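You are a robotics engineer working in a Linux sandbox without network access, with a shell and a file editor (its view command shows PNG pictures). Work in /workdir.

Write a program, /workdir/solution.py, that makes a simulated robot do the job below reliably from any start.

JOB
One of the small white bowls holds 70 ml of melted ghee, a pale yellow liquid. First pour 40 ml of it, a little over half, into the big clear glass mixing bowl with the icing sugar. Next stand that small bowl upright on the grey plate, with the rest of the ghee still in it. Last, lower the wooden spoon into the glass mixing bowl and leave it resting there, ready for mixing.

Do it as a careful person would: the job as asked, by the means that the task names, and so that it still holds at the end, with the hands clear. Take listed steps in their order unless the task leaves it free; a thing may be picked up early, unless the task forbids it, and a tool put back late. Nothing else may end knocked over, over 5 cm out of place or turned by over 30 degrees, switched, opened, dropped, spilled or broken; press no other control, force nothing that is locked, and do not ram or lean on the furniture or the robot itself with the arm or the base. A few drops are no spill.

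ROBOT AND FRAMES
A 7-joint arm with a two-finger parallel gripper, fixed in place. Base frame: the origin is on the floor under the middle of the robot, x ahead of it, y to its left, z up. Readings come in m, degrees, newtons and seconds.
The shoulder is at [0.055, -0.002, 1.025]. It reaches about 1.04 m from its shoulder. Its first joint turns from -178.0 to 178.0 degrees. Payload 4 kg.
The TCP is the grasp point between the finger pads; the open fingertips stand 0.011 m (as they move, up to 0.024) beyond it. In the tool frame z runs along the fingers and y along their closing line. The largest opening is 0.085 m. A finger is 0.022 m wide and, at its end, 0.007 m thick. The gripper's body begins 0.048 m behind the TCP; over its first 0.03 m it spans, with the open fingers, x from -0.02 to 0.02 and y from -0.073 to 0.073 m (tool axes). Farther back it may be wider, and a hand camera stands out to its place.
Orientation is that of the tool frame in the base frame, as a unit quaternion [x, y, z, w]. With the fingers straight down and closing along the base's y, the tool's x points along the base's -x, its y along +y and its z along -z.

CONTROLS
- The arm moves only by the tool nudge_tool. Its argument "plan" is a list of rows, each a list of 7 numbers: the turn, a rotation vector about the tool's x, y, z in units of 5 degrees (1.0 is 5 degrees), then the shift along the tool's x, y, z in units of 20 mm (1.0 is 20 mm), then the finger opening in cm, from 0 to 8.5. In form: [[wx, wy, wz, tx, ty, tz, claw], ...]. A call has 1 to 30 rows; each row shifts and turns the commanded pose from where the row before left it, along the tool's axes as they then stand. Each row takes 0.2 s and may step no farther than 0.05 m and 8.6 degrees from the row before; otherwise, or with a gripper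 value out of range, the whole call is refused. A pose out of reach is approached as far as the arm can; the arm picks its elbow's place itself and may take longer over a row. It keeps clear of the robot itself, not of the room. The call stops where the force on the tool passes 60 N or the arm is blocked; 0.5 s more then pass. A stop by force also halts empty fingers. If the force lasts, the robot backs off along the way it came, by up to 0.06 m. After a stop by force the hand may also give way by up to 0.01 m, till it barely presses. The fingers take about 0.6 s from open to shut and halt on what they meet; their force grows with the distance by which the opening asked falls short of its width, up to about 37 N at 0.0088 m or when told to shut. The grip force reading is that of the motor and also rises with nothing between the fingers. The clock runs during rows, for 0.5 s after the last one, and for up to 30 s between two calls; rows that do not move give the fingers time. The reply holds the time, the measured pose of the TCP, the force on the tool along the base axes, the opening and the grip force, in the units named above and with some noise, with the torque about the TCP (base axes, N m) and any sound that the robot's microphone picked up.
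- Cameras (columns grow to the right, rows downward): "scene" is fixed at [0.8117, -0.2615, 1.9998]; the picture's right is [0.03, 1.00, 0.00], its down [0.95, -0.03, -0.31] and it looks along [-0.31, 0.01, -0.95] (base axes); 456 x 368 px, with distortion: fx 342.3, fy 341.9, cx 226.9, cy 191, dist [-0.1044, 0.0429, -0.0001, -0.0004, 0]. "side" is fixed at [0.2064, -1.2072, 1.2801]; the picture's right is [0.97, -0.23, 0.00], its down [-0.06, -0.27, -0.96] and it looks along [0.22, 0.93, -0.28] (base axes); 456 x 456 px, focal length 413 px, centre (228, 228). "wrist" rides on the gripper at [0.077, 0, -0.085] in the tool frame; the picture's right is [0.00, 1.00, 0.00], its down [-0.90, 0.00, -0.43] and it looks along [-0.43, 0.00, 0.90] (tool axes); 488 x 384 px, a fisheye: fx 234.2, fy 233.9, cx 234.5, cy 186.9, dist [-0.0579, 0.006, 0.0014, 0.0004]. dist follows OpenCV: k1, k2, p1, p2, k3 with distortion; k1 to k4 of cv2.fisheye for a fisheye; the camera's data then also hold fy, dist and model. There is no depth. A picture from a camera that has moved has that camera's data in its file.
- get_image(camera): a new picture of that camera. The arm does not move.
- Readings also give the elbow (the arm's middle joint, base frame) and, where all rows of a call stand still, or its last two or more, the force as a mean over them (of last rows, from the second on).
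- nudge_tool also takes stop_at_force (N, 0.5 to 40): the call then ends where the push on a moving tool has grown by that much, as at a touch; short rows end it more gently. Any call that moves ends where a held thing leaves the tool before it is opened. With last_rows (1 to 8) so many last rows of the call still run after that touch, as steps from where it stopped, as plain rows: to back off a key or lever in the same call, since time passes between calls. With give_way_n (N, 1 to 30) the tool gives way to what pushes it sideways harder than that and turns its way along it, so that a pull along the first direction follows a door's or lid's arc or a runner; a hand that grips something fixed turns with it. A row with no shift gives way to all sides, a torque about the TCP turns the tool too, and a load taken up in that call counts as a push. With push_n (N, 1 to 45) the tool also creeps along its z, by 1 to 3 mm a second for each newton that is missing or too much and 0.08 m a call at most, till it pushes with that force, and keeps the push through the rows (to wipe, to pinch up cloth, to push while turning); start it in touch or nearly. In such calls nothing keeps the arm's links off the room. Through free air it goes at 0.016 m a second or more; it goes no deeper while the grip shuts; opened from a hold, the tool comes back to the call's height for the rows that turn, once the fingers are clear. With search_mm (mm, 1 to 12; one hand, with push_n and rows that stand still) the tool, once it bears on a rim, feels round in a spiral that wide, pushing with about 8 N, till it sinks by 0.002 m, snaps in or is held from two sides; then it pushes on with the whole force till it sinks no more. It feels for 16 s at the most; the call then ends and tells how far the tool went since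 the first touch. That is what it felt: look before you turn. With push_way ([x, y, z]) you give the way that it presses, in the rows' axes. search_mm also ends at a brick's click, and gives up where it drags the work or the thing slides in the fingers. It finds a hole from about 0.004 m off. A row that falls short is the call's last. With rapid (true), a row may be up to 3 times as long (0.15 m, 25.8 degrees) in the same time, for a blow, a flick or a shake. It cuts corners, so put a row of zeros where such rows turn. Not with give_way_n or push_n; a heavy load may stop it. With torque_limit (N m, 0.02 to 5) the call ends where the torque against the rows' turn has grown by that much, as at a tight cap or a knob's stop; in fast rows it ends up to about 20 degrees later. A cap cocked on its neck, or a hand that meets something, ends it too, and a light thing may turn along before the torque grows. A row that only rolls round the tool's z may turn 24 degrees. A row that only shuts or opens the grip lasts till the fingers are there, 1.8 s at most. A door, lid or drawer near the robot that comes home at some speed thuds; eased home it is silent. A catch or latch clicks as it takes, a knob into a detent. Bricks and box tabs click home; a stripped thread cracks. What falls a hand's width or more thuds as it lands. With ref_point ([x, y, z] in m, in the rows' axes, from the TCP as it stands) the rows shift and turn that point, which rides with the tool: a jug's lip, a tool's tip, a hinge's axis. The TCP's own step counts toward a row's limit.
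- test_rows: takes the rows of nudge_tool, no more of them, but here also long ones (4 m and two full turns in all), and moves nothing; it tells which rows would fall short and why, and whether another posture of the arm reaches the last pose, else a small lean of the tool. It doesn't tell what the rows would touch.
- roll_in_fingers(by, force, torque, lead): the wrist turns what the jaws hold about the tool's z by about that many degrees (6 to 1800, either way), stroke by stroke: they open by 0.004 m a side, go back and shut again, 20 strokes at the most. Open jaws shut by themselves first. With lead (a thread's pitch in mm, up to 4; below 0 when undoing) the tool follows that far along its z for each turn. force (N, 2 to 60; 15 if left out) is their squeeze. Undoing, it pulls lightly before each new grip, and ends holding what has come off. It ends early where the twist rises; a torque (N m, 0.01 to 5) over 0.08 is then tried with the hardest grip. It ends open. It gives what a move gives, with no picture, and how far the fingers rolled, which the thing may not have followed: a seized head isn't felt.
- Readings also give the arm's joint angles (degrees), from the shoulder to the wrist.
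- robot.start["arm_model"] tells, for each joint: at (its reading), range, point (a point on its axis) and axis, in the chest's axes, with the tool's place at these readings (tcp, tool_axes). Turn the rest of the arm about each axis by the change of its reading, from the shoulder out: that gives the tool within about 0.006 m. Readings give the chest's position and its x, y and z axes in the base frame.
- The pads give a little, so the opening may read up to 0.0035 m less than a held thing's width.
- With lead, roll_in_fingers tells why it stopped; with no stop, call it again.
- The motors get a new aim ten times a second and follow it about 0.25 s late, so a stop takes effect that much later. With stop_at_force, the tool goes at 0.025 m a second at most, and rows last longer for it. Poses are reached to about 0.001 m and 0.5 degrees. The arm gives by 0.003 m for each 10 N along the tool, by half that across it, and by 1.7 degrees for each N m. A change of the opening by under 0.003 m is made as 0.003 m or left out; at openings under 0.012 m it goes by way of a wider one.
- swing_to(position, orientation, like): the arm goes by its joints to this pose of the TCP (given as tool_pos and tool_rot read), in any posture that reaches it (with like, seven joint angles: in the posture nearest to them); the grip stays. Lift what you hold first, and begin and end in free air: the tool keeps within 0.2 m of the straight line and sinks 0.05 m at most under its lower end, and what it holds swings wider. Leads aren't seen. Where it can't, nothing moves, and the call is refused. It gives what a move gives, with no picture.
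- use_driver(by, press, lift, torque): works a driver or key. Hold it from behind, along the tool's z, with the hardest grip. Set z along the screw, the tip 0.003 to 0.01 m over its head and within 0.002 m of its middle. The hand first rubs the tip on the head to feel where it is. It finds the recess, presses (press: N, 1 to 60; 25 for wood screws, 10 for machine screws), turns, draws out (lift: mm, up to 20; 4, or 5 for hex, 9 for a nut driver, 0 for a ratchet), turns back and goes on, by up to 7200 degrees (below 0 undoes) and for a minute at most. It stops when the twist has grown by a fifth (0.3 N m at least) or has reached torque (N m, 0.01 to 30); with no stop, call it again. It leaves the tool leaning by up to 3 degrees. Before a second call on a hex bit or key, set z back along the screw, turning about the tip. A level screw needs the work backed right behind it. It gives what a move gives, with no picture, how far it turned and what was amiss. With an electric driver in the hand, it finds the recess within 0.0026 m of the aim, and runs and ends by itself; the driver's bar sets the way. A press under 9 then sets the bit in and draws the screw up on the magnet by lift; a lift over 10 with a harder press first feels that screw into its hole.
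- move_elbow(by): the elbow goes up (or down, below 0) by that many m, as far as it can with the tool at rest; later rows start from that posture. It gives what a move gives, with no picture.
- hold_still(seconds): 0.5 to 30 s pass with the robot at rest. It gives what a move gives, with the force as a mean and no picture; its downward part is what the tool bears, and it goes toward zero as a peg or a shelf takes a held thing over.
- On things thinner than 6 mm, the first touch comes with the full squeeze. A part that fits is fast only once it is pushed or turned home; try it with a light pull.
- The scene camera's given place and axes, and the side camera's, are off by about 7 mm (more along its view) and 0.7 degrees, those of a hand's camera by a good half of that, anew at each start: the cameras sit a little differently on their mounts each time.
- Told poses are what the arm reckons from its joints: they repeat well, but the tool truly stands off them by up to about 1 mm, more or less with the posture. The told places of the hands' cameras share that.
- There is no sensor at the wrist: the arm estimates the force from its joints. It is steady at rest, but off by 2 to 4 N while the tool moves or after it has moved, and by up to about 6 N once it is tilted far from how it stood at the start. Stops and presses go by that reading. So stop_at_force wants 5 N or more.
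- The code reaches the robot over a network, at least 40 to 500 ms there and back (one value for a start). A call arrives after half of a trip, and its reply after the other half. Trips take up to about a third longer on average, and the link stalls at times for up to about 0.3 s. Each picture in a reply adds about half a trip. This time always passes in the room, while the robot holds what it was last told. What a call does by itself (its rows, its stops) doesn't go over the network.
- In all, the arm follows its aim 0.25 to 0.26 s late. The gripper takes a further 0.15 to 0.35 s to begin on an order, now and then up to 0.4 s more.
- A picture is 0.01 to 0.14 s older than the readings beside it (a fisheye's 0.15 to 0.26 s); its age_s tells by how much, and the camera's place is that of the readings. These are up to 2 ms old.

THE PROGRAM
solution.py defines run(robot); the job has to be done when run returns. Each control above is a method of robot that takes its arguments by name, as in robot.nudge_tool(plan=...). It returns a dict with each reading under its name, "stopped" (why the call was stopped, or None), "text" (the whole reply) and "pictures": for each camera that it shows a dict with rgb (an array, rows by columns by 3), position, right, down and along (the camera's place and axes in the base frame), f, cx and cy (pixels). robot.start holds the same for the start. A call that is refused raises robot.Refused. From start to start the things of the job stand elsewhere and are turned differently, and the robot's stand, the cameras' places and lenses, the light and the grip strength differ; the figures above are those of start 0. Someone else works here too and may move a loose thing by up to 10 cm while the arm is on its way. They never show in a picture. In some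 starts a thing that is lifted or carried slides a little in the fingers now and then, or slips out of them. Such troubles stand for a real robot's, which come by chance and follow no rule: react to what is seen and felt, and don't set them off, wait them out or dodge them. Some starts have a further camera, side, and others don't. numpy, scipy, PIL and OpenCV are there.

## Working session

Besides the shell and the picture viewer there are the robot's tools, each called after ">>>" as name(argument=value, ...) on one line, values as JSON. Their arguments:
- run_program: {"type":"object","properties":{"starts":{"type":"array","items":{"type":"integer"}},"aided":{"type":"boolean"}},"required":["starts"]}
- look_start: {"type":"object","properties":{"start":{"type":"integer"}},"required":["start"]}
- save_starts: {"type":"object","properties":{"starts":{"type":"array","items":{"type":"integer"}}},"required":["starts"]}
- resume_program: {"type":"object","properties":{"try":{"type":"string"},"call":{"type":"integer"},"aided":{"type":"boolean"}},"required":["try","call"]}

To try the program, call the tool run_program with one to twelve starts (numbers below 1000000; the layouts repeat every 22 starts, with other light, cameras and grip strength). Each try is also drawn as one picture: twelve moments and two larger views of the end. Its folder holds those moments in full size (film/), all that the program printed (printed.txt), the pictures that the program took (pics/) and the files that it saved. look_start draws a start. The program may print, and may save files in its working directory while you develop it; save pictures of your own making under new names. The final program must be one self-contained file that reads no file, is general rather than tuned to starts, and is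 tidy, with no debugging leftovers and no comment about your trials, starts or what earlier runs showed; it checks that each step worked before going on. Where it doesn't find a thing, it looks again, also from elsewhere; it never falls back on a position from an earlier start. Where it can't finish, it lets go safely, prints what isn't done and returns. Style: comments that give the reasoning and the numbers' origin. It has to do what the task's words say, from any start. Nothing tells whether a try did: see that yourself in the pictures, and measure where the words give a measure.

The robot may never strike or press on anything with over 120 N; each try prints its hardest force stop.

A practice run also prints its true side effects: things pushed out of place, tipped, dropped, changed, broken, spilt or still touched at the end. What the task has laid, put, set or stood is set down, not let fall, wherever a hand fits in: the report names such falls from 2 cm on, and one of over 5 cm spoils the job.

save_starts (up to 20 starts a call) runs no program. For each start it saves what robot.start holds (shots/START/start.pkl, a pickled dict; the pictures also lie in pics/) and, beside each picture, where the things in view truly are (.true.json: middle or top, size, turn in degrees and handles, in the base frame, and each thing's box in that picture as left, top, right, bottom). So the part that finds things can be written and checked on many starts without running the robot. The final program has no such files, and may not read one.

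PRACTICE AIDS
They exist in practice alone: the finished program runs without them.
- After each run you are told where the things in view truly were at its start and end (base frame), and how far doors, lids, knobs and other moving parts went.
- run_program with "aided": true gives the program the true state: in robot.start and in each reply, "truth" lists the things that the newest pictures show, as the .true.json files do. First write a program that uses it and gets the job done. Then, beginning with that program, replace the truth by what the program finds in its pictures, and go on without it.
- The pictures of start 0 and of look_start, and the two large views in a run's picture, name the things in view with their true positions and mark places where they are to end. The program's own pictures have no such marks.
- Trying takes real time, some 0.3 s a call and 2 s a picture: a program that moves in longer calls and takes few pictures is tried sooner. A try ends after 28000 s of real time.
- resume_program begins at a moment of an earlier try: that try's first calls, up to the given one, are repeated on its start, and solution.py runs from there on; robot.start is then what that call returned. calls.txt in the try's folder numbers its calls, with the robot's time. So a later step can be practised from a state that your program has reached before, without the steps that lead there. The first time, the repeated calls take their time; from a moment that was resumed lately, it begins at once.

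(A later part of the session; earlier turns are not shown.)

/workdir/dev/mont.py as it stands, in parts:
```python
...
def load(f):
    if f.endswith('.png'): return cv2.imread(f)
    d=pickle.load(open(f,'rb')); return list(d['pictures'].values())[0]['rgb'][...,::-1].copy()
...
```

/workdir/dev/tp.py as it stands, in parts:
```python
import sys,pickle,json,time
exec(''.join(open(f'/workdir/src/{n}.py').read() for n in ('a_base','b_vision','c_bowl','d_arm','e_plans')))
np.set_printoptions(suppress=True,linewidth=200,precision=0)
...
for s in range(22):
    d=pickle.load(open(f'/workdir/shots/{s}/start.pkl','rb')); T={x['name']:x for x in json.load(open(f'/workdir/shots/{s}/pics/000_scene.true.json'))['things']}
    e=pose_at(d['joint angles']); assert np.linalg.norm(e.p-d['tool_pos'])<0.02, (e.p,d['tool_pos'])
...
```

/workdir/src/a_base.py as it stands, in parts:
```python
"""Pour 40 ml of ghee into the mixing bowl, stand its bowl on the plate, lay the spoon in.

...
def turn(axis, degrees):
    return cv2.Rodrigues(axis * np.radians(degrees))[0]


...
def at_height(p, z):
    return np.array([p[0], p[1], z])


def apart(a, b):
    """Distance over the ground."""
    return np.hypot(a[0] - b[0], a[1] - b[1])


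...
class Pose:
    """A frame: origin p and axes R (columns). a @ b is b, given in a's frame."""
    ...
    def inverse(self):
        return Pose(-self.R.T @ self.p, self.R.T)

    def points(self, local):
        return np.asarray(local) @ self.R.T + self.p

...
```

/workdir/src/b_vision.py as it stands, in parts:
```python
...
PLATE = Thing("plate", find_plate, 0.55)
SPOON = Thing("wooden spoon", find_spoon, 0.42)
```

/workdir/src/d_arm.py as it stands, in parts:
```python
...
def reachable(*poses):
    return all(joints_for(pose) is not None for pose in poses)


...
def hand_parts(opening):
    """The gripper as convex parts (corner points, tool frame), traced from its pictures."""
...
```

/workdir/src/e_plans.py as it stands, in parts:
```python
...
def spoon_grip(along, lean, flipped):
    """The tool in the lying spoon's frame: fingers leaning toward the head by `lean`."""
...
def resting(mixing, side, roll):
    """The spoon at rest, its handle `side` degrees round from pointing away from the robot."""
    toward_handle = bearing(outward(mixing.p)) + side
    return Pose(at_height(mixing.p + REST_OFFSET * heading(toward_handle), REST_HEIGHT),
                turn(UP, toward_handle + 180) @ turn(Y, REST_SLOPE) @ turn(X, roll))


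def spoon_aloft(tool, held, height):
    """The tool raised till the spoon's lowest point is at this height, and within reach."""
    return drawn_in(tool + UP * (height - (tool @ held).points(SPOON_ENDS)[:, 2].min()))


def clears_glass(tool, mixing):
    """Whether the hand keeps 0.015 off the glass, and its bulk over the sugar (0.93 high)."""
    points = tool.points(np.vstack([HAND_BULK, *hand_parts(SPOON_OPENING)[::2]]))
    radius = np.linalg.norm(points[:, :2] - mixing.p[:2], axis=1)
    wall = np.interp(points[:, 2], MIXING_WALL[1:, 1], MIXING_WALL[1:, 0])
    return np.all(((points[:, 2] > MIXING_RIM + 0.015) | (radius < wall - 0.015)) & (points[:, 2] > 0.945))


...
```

```bash
cd /workdir; cat > dev/tq.py <<'EOF'
import sys,pickle,json,time
exec(''.join(open(f'/workdir/src/{n}.py').read() for n in ('a_base','b_vision','c_bowl','d_arm','e_plans')))
np.set_printoptions(suppress=True,linewidth=200,precision=3)
def span(t): return np.linalg.norm(t.p-HAND*t.R[:,2]-SHOULDER)
for s in (12,15,17):
    T={x['name']:x for x in json.load(open(f'/workdir/shots/{s}/pics/000_scene.true.json'))['things']}
    m=Pose(at_height(T['mixing bowl']['centre'],MIXING_RIM)); sp=Pose(at_height(T['wooden spoon']['centre'],0.866),turn(UP,T['wooden spoon']['yaw']))
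    print(s)
    for along in (-0.06,0.015):
      for lean in (-20,0,20,45):
        g=spoon_grip(along,lean,False); held=g.inverse(); o=f'{along} {lean} pick {span(sp@g):.3f} {reachable(sp@g):d}|'
        for side,roll in ((60,0),(60,15),(60,30),(75,30),(90,30),(90,45),(120,45),(150,45),(120,60)):
            t=resting(m,side,roll)@g; e=spoon_aloft(t,held,MIXING_RIM+0.025)
            o+=f' {side},{roll}: {span(t):.3f} {clears_glass(t,m):d} {apart(e.p,t.p)*100:.0f} |'
        print(o)
EOF
python3 dev/tq.py
```

```text
12
-0.06 -20 pick 0.583 1| 60,0: 0.835 1 17 | 60,15: 0.762 1 9 | 60,30: 0.696 0 2 | 75,30: 0.714 0 4 | 90,30: 0.747 0 7 | 90,45: 0.673 0 0 | 120,45: 0.771 0 9 | 150,45: 0.895 0 21 | 120,60: 0.709 0 1 |
-0.06 0 pick 0.647 1| 60,0: 0.886 1 24 | 60,15: 0.814 1 17 | 60,30: 0.750 0 9 | 75,30: 0.740 0 8 | 90,30: 0.743 0 8 | 90,45: 0.666 0 0 | 120,45: 0.711 0 4 | 150,45: 0.813 0 14 | 120,60: 0.640 0 0 |
-0.06 20 pick 0.715 0| 60,0: 0.948 1 32 | 60,15: 0.884 1 25 | 60,30: 0.828 1 18 | 75,30: 0.792 1 15 | 90,30: 0.766 1 12 | 90,45: 0.694 0 3 | 120,45: 0.671 0 1 | 150,45: 0.730 0 7 | 120,60: 0.600 0 0 |
-0.06 45 pick 0.791 0| 60,0: 1.025 1 40 | 60,15: 0.981 1 35 | 60,30: 0.943 0 30 | 75,30: 0.883 0 24 | 90,30: 0.824 0 18 | 90,45: 0.774 0 12 | 120,45: 0.665 0 1 | 150,45: 0.638 0 0 | 120,60: 0.610 0 0 |
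0.015 -20 pick 0.553 1| 60,0: 0.808 0 13 | 60,15: 0.732 0 6 | 60,30: 0.663 0 0 | 75,30: 0.702 0 2 | 90,30: 0.755 0 7 | 90,45: 0.683 0 0 | 120,45: 0.815 0 12 | 150,45: 0.956 0 27 | 120,60: 0.757 0 6 |
0.015 0 pick 0.605 1| 60,0: 0.851 1 20 | 60,15: 0.775 1 12 | 60,30: 0.707 0 4 | 75,30: 0.716 0 5 | 90,30: 0.741 0 7 | 90,45: 0.663 0 0 | 120,45: 0.748 0 7 | 150,45: 0.870 0 19 | 120,60: 0.681 0 0 |
0.015 20 pick 0.665 1| 60,0: 0.905 1 26 | 60,15: 0.838 1 19 | 60,30: 0.779 1 12 | 75,30: 0.760 1 10 | 90,30: 0.752 1 9 | 90,45: 0.679 0 1 | 120,45: 0.698 0 3 | 150,45: 0.782 0 12 | 120,60: 0.630 0 0 |
0.015 45 pick 0.734 0| 60,0: 0.977 1 34 | 60,15: 0.930 1 29 | 60,30: 0.890 1 24 | 75,30: 0.843 1 19 | 90,30: 0.800 1 15 | 90,45: 0.749 0 8 | 120,45: 0.679 0 1 | 150,45: 0.684 0 2 | 120,60: 0.626 0 0 |
15
-0.06 -20 pick 0.757 0| 60,0: 0.837 1 17 | 60,15: 0.764 1 10 | 60,30: 0.698 0 2 | 75,30: 0.716 0 4 | 90,30: 0.749 0 7 | 90,45: 0.675 0 0 | 120,45: 0.773 0 9 | 150,45: 0.897 0 21 | 120,60: 0.711 0 2 |
-0.06 0 pick 0.814 0| 60,0: 0.888 1 25 | 60,15: 0.816 1 17 | 60,30: 0.752 0 9 | 75,30: 0.742 0 8 | 90,30: 0.745 0 9 | 90,45: 0.668 0 0 | 120,45: 0.713 0 4 | 150,45: 0.815 0 15 | 120,60: 0.642 0 0 |
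-0.06 20 pick 0.877 0| 60,0: 0.950 1 32 | 60,15: 0.886 1 25 | 60,30: 0.830 1 19 | 75,30: 0.794 1 15 | 90,30: 0.768 1 12 | 90,45: 0.696 0 4 | 120,45: 0.673 0 1 | 150,45: 0.732 0 7 | 120,60: 0.602 0 0 |
-0.06 45 pick 0.947 0| 60,0: 1.027 1 40 | 60,15: 0.982 1 35 | 60,30: 0.944 0 31 | 75,30: 0.885 0 24 | 90,30: 0.826 0 18 | 90,45: 0.776 0 12 | 120,45: 0.667 0 1 | 150,45: 0.640 0 0 | 120,60: 0.612 0 0 |
0.015 -20 pick 0.727 0| 60,0: 0.810 0 14 | 60,15: 0.734 0 6 | 60,30: 0.665 0 0 | 75,30: 0.704 0 2 | 90,30: 0.757 0 8 | 90,45: 0.685 0 0 | 120,45: 0.817 0 13 | 150,45: 0.958 0 27 | 120,60: 0.759 0 6 |
0.015 0 pick 0.776 0| 60,0: 0.853 1 20 | 60,15: 0.777 1 12 | 60,30: 0.709 0 4 | 75,30: 0.718 0 5 | 90,30: 0.743 0 8 | 90,45: 0.665 0 0 | 120,45: 0.750 0 7 | 150,45: 0.872 0 20 | 120,60: 0.683 0 0 |
0.015 20 pick 0.832 0| 60,0: 0.907 1 27 | 60,15: 0.840 1 19 | 60,30: 0.781 1 12 | 75,30: 0.762 1 10 | 90,30: 0.754 1 10 | 90,45: 0.681 0 1 | 120,45: 0.700 0 3 | 150,45: 0.784 0 12 | 120,60: 0.632 0 0 |
0.015 45 pick 0.895 0| 60,0: 0.979 1 34 | 60,15: 0.932 1 29 | 60,30: 0.892 1 24 | 75,30: 0.845 1 19 | 90,30: 0.802 1 15 | 90,45: 0.751 0 9 | 120,45: 0.681 0 1 | 150,45: 0.686 0 2 | 120,60: 0.628 0 0 |
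17
-0.06 -20 pick 0.675 1| 60,0: 0.829 1 17 | 60,15: 0.756 1 9 | 60,30: 0.690 0 2 | 75,30: 0.708 0 3 | 90,30: 0.741 0 7 | 90,45: 0.667 0 0 | 120,45: 0.765 0 8 | 150,45: 0.889 0 21 | 120,60: 0.703 0 1 |
-0.06 0 pick 0.782 0| 60,0: 0.880 1 24 | 60,15: 0.808 1 16 | 60,30: 0.744 0 8 | 75,30: 0.734 0 7 | 90,30: 0.737 0 8 | 90,45: 0.659 0 0 | 120,45: 0.705 0 3 | 150,45: 0.807 0 14 | 120,60: 0.634 0 0 |
-0.06 20 pick 0.883 0| 60,0: 0.942 1 32 | 60,15: 0.878 1 25 | 60,30: 0.822 1 18 | 75,30: 0.786 1 14 | 90,30: 0.760 1 11 | 90,45: 0.688 0 3 | 120,45: 0.665 0 0 | 150,45: 0.724 0 6 | 120,60: 0.594 0 0 |
-0.06 45 pick 0.988 0| 60,0: 1.019 1 39 | 60,15: 0.975 1 34 | 60,30: 0.937 0 30 | 75,30: 0.877 0 24 | 90,30: 0.818 0 17 | 90,45: 0.768 0 11 | 120,45: 0.659 0 0 | 150,45: 0.632 0 0 | 120,60: 0.604 0 0 |
0.015 -20 pick 0.608 1| 60,0: 0.802 0 13 | 60,15: 0.726 0 5 | 60,30: 0.657 0 0 | 75,30: 0.696 0 1 | 90,30: 0.749 0 7 | 90,45: 0.677 0 0 | 120,45: 0.809 0 12 | 150,45: 0.950 0 26 | 120,60: 0.751 0 5 |
0.015 0 pick 0.712 0| 60,0: 0.845 1 19 | 60,15: 0.769 1 11 | 60,30: 0.701 0 3 | 75,30: 0.710 0 4 | 90,30: 0.735 0 7 | 90,45: 0.656 0 0 | 120,45: 0.742 0 6 | 150,45: 0.864 0 19 | 120,60: 0.675 0 0 |
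0.015 20 pick 0.813 0| 60,0: 0.899 1 26 | 60,15: 0.832 1 19 | 60,30: 0.773 1 12 | 75,30: 0.754 1 10 | 90,30: 0.746 1 9 | 90,45: 0.673 0 0 | 120,45: 0.692 0 2 | 150,45: 0.776 0 11 | 120,60: 0.624 0 0 |
0.015 45 pick 0.916 0| 60,0: 0.971 1 33 | 60,15: 0.924 1 28 | 60,30: 0.884 1 23 | 75,30: 0.837 1 18 | 90,30: 0.794 1 14 | 90,45: 0.743 0 8 | 120,45: 0.673 0 1 | 150,45: 0.678 0 1 | 120,60: 0.620 0 0 |
```

```bash
cd /workdir; cat > dev/tq.py <<'EOF'
import sys,pickle,json,time
exec(''.join(open(f'/workdir/src/{n}.py').read() for n in ('a_base','b_vision','c_bowl','d_arm','e_plans')))
np.set_printoptions(suppress=True,linewidth=200,precision=3)
def span(t): return np.linalg.norm(t.p-HAND*t.R[:,2]-SHOULDER)
for s in (12,15,17):
    T={x['name']:x for x in json.load(open(f'/workdir/shots/{s}/pics/000_scene.true.json'))['things']}
    m=Pose(at_height(T['mixing bowl']['centre'],MIXING_RIM)); sp=Pose(at_height(T['wooden spoon']['centre'],0.866),turn(UP,T['wooden spoon']['yaw']))
    print(s)
    for along in (-0.11,-0.06,-0.02,0.02,0.05):
      for lean in (-40,-30,-20,-10,0,15,30):
       for flip in (0,1):
        g=spoon_grip(along,lean,flip); held=g.inverse()
        if not reachable(sp@g): continue
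        o=f'{along} {lean} {flip} pick {span(sp@g):.3f} camz {(sp@g).points(HAND_BULK)[:,2].min():.3f}|'; n=0
        for roll in (15,30,40,50,60):
          for side in (60,75,90,105,120,135):
           for sg in (1,-1):
            t=resting(m,side*sg,roll*sg)@g; e=spoon_aloft(t,held,MIXING_RIM+0.025)
            if reachable(t,e) and n<5:
                P=t.points(np.vstack([HAND_BULK, *hand_parts(SPOON_OPENING)[::2]])); r=np.linalg.norm(P[:,:2]-m.p[:2],axis=1); wall=np.interp(P[:,2],MIXING_WALL[1:,1],MIXING_WALL[1:,0])
                gap=np.maximum(P[:,2]-MIXING_RIM,wall-r).min()
                if gap>0.008 and P[:,2].min()>0.93: o+=f' {side*sg},{roll}: z{P[:,2].min():.3f} gap{gap*1000:.0f} in{apart(e.p,t.p)*100:.0f} |'; n+=1
        print(o)
EOF
python3 dev/tq.py
```

```text
12
-0.11 -40 0 pick 0.550 camz 0.883|
-0.11 -40 1 pick 0.550 camz 0.911| 60,30: z0.965 gap12 in2 | -60,30: z0.965 gap12 in2 |
-0.11 -30 0 pick 0.577 camz 0.905| 60,30: z0.946 gap9 in3 | -60,30: z0.946 gap9 in3 |
-0.11 -30 1 pick 0.577 camz 0.927| 60,30: z0.982 gap9 in3 | -60,30: z0.982 gap9 in3 |
-0.11 -20 0 pick 0.608 camz 0.927|
-0.11 -20 1 pick 0.608 camz 0.942|
-0.11 -10 0 pick 0.642 camz 0.946| 75,40: z0.975 gap11 in2 | -75,40: z0.975 gap11 in2 | 90,40: z0.975 gap11 in2 | -90,40: z0.975 gap11 in2 | 105,40: z0.975 gap11 in4 |
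-0.11 -10 1 pick 0.642 camz 0.953| 75,40: z0.986 gap11 in2 | -75,40: z0.986 gap11 in2 | 90,40: z0.986 gap11 in2 | -90,40: z0.986 gap11 in2 | 105,40: z0.986 gap11 in4 |
-0.11 0 0 pick 0.678 camz 0.962| 90,40: z0.990 gap15 in4 | -90,40: z0.990 gap15 in4 | 105,40: z0.990 gap15 in4 | -105,40: z0.990 gap15 in4 |
-0.11 0 1 pick 0.678 camz 0.962| 90,40: z0.990 gap15 in4 | -90,40: z0.990 gap15 in4 | 105,40: z0.990 gap15 in4 | -105,40: z0.990 gap15 in4 |
-0.06 -40 0 pick 0.532 camz 0.883|
-0.06 -40 1 pick 0.532 camz 0.911| 60,30: z0.941 gap30 in0 | -60,30: z0.941 gap30 in0 | 60,40: z0.933 gap13 in0 | -60,40: z0.933 gap13 in0 | 75,40: z0.933 gap13 in0 |
-0.06 -30 0 pick 0.555 camz 0.905|
-0.06 -30 1 pick 0.555 camz 0.927| 60,30: z0.957 gap25 in0 | -60,30: z0.957 gap25 in0 | 60,40: z0.948 gap14 in0 | -60,40: z0.948 gap14 in0 | 75,40: z0.948 gap14 in0 |
-0.06 -20 0 pick 0.583 camz 0.927| 60,30: z0.942 gap23 in2 | -60,30: z0.942 gap23 in2 | 60,40: z0.933 gap12 in0 | -60,40: z0.933 gap12 in0 | 75,40: z0.933 gap12 in0 |
-0.06 -20 1 pick 0.583 camz 0.942| 60,30: z0.966 gap23 in2 | -60,30: z0.966 gap23 in2 | 60,40: z0.956 gap12 in0 | -60,40: z0.956 gap12 in0 | 75,40: z0.956 gap12 in0 |
-0.06 -10 0 pick 0.614 camz 0.946| 60,40: z0.951 gap11 in1 | -60,40: z0.951 gap11 in1 | 75,40: z0.951 gap11 in0 | -75,40: z0.951 gap11 in0 | 90,40: z0.951 gap11 in2 |
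-0.06 -10 1 pick 0.614 camz 0.953| 60,40: z0.961 gap11 in1 | -60,40: z0.961 gap11 in1 | 75,40: z0.961 gap11 in0 | -75,40: z0.961 gap11 in0 | 90,40: z0.961 gap11 in2 |
-0.06 0 0 pick 0.647 camz 0.962|
-0.06 0 1 pick 0.647 camz 0.962|
-0.06 15 0 pick 0.698 camz 0.948| 90,40: z0.974 gap8 in5 | -90,40: z0.974 gap8 in5 | 105,40: z0.974 gap8 in4 | -105,40: z0.974 gap8 in4 | 120,40: z0.974 gap8 in5 |
-0.06 15 1 pick 0.698 camz 0.937| 90,40: z0.974 gap8 in5 | -90,40: z0.974 gap8 in5 | 105,40: z0.974 gap8 in4 | -105,40: z0.974 gap8 in4 | 120,40: z0.974 gap8 in5 |
-0.02 -40 0 pick 0.520 camz 0.883|
-0.02 -40 1 pick 0.520 camz 0.911|
-0.02 -30 0 pick 0.541 camz 0.905|
-0.02 -30 1 pick 0.541 camz 0.927| 60,30: z0.938 gap34 in0 | -60,30: z0.938 gap34 in0 | 75,30: z0.938 gap34 in2 | -75,30: z0.938 gap34 in2 |
-0.02 -20 0 pick 0.566 camz 0.927|
-0.02 -20 1 pick 0.566 camz 0.942| 60,30: z0.946 gap30 in0 | -60,30: z0.946 gap30 in0 | 75,30: z0.946 gap30 in3 | -75,30: z0.946 gap30 in3 | 60,40: z0.937 gap19 in0 |
-0.02 -10 0 pick 0.594 camz 0.946| 60,30: z0.942 gap25 in3 | -60,30: z0.942 gap25 in3 | 60,40: z0.932 gap14 in0 | -60,40: z0.932 gap14 in0 | 75,40: z0.932 gap14 in0 |
-0.02 -10 1 pick 0.594 camz 0.953| 60,30: z0.951 gap26 in3 | -60,30: z0.951 gap26 in3 | 60,40: z0.942 gap14 in0 | -60,40: z0.942 gap14 in0 | 75,40: z0.942 gap14 in0 |
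-0.02 0 0 pick 0.624 camz 0.962| 60,40: z0.946 gap14 in2 | -60,40: z0.946 gap14 in2 | 75,40: z0.946 gap14 in1 | -75,40: z0.946 gap14 in1 | 90,40: z0.946 gap14 in2 |
-0.02 0 1 pick 0.624 camz 0.962| 60,40: z0.946 gap14 in2 | -60,40: z0.946 gap14 in2 | 75,40: z0.946 gap14 in1 | -75,40: z0.946 gap14 in1 | 90,40: z0.946 gap14 in2 |
-0.02 15 0 pick 0.672 camz 0.948| 90,40: z0.955 gap12 in4 | -90,40: z0.955 gap12 in4 | 105,40: z0.955 gap12 in4 | -105,40: z0.955 gap12 in4 |
-0.02 15 1 pick 0.672 camz 0.937| 90,40: z0.955 gap12 in4 | -90,40: z0.955 gap12 in4 | 105,40: z0.955 gap12 in4 | -105,40: z0.955 gap12 in4 |
0.02 -40 0 pick 0.512 camz 0.883|
0.02 -40 1 pick 0.512 camz 0.911|
0.02 -30 0 pick 0.529 camz 0.905|
0.02 -30 1 pick 0.529 camz 0.927|
0.02 -20 0 pick 0.551 camz 0.927|
0.02 -20 1 pick 0.551 camz 0.942|
0.02 -10 0 pick 0.576 camz 0.946|
0.02 -10 1 pick 0.576 camz 0.953| 60,30: z0.932 gap22 in0 | -60,30: z0.932 gap22 in0 | 75,30: z0.932 gap22 in3 | -75,30: z0.932 gap22 in3 |
0.02 0 0 pick 0.603 camz 0.962|
0.02 0 1 pick 0.603 camz 0.962| 60,30: z0.937 gap28 in4 | -60,30: z0.937 gap28 in4 |
0.02 15 0 pick 0.647 camz 0.948| 75,40: z0.936 gap9 in3 | -75,40: z0.936 gap9 in3 | 90,40: z0.936 gap9 in3 | -90,40: z0.936 gap9 in3 | 105,40: z0.936 gap9 in4 |
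0.02 15 1 pick 0.647 camz 0.937| 75,40: z0.936 gap17 in3 | -75,40: z0.936 gap17 in3 | 90,40: z0.936 gap17 in3 | -90,40: z0.936 gap17 in3 | 105,40: z0.936 gap17 in4 |
0.02 30 0 pick 0.690 camz 0.927| 105,40: z0.942 gap11 in4 | -105,40: z0.942 gap11 in4 | 120,40: z0.942 gap11 in5 | -120,40: z0.942 gap11 in5 |
0.02 30 1 pick 0.690 camz 0.905| 105,40: z0.942 gap11 in4 | -105,40: z0.942 gap11 in4 | 120,40: z0.942 gap11 in5 | -120,40: z0.942 gap11 in5 |
0.05 -40 0 pick 0.507 camz 0.883|
0.05 -40 1 pick 0.507 camz 0.911|
0.05 -30 0 pick 0.522 camz 0.905|
0.05 -30 1 pick 0.522 camz 0.927|
0.05 -20 0 pick 0.541 camz 0.927|
0.05 -20 1 pick 0.541 camz 0.942|
0.05 -10 0 pick 0.564 camz 0.946|
0.05 -10 1 pick 0.564 camz 0.953|
0.05 0 0 pick 0.588 camz 0.962|
0.05 0 1 pick 0.588 camz 0.962|
0.05 15 0 pick 0.630 camz 0.948|
0.05 15 1 pick 0.630 camz 0.937|
0.05 30 0 pick 0.671 camz 0.927|
0.05 30 1 pick 0.671 camz 0.905|
15
-0.06 -40 0 pick 0.710 camz 0.883|
-0.06 -40 1 pick 0.710 camz 0.911| 60,30: z0.941 gap30 in0 | -60,30: z0.941 gap30 in0 | 60,40: z0.933 gap13 in0 | -60,40: z0.933 gap13 in0 | 75,40: z0.933 gap13 in0 |
-0.02 -40 0 pick 0.698 camz 0.883|
-0.02 -40 1 pick 0.698 camz 0.911|
0.02 -40 0 pick 0.688 camz 0.883|
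0.02 -40 1 pick 0.688 camz 0.911|
0.02 -30 0 pick 0.705 camz 0.905|
0.02 -30 1 pick 0.705 camz 0.927|
0.05 -40 0 pick 0.682 camz 0.883|
0.05 -40 1 pick 0.682 camz 0.911|
0.05 -30 0 pick 0.697 camz 0.905|
0.05 -30 1 pick 0.697 camz 0.927|
17
-0.11 -40 0 pick 0.621 camz 0.883|
-0.11 -40 1 pick 0.621 camz 0.911| 60,30: z0.965 gap12 in1 | -60,30: z0.965 gap12 in1 |
-0.11 -30 0 pick 0.669 camz 0.905| 60,30: z0.946 gap9 in2 | -60,30: z0.946 gap9 in2 |
-0.11 -30 1 pick 0.669 camz 0.927| 60,30: z0.982 gap9 in2 | -60,30: z0.982 gap9 in2 |
-0.06 -40 0 pick 0.575 camz 0.883|
-0.06 -40 1 pick 0.575 camz 0.911| 60,30: z0.941 gap30 in0 | -60,30: z0.941 gap30 in0 | 60,40: z0.933 gap13 in0 | -60,40: z0.933 gap13 in0 | 75,40: z0.933 gap13 in0 |
-0.06 -30 0 pick 0.624 camz 0.905|
-0.06 -30 1 pick 0.624 camz 0.927| 60,30: z0.957 gap25 in0 | -60,30: z0.957 gap25 in0 | 75,30: z0.957 gap25 in3 | -75,30: z0.957 gap25 in3 | 60,40: z0.948 gap14 in0 |
-0.06 -20 0 pick 0.675 camz 0.927| 60,30: z0.942 gap23 in2 | -60,30: z0.942 gap23 in2 | 75,30: z0.942 gap23 in3 | -75,30: z0.942 gap23 in3 | 60,40: z0.933 gap12 in0 |
-0.06 -20 1 pick 0.675 camz 0.942| 60,30: z0.966 gap23 in2 | -60,30: z0.966 gap23 in2 | 75,30: z0.966 gap23 in3 | -75,30: z0.966 gap23 in3 | 60,40: z0.956 gap12 in0 |
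-0.02 -40 0 pick 0.540 camz 0.883|
-0.02 -40 1 pick 0.540 camz 0.911|
-0.02 -30 0 pick 0.588 camz 0.905|
-0.02 -30 1 pick 0.588 camz 0.927| 60,30: z0.938 gap34 in0 | -60,30: z0.938 gap34 in0 | 75,30: z0.938 gap34 in2 | -75,30: z0.938 gap34 in2 |
-0.02 -20 0 pick 0.639 camz 0.927|
-0.02 -20 1 pick 0.639 camz 0.942| 60,30: z0.946 gap30 in0 | -60,30: z0.946 gap30 in0 | 75,30: z0.946 gap30 in2 | -75,30: z0.946 gap30 in2 | 60,40: z0.937 gap19 in0 |
-0.02 -10 0 pick 0.692 camz 0.946| 60,30: z0.942 gap25 in2 | -60,30: z0.942 gap25 in2 | 75,30: z0.942 gap25 in4 | -75,30: z0.942 gap25 in4 | 60,40: z0.932 gap14 in0 |
-0.02 -10 1 pick 0.692 camz 0.953| 60,30: z0.951 gap26 in2 | -60,30: z0.951 gap26 in2 | 75,30: z0.951 gap26 in4 | -75,30: z0.951 gap26 in4 | 60,40: z0.942 gap14 in0 |
0.02 -40 0 pick 0.504 camz 0.883|
0.02 -40 1 pick 0.504 camz 0.911|
0.02 -30 0 pick 0.552 camz 0.905|
0.02 -30 1 pick 0.552 camz 0.927|
0.02 -20 0 pick 0.603 camz 0.927|
0.02 -20 1 pick 0.603 camz 0.942|
0.02 -10 0 pick 0.656 camz 0.946|
0.02 -10 1 pick 0.656 camz 0.953| 60,30: z0.932 gap22 in0 | -60,30: z0.932 gap22 in0 | 75,30: z0.932 gap22 in2 | -75,30: z0.932 gap22 in2 |
0.02 0 0 pick 0.708 camz 0.962|
0.02 0 1 pick 0.708 camz 0.962| 60,30: z0.937 gap28 in3 | -60,30: z0.937 gap28 in3 | 75,30: z0.937 gap28 in4 | -75,30: z0.937 gap28 in4 |
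0.05 -40 0 pick 0.479 camz 0.883|
0.05 -40 1 pick 0.479 camz 0.911|
0.05 -30 0 pick 0.526 camz 0.905|
0.05 -30 1 pick 0.526 camz 0.927|
0.05 -20 0 pick 0.577 camz 0.927|
0.05 -20 1 pick 0.577 camz 0.942|
0.05 -10 0 pick 0.629 camz 0.946|
0.05 -10 1 pick 0.629 camz 0.953|
0.05 0 0 pick 0.681 camz 0.962|
0.05 0 1 pick 0.681 camz 0.962|
```

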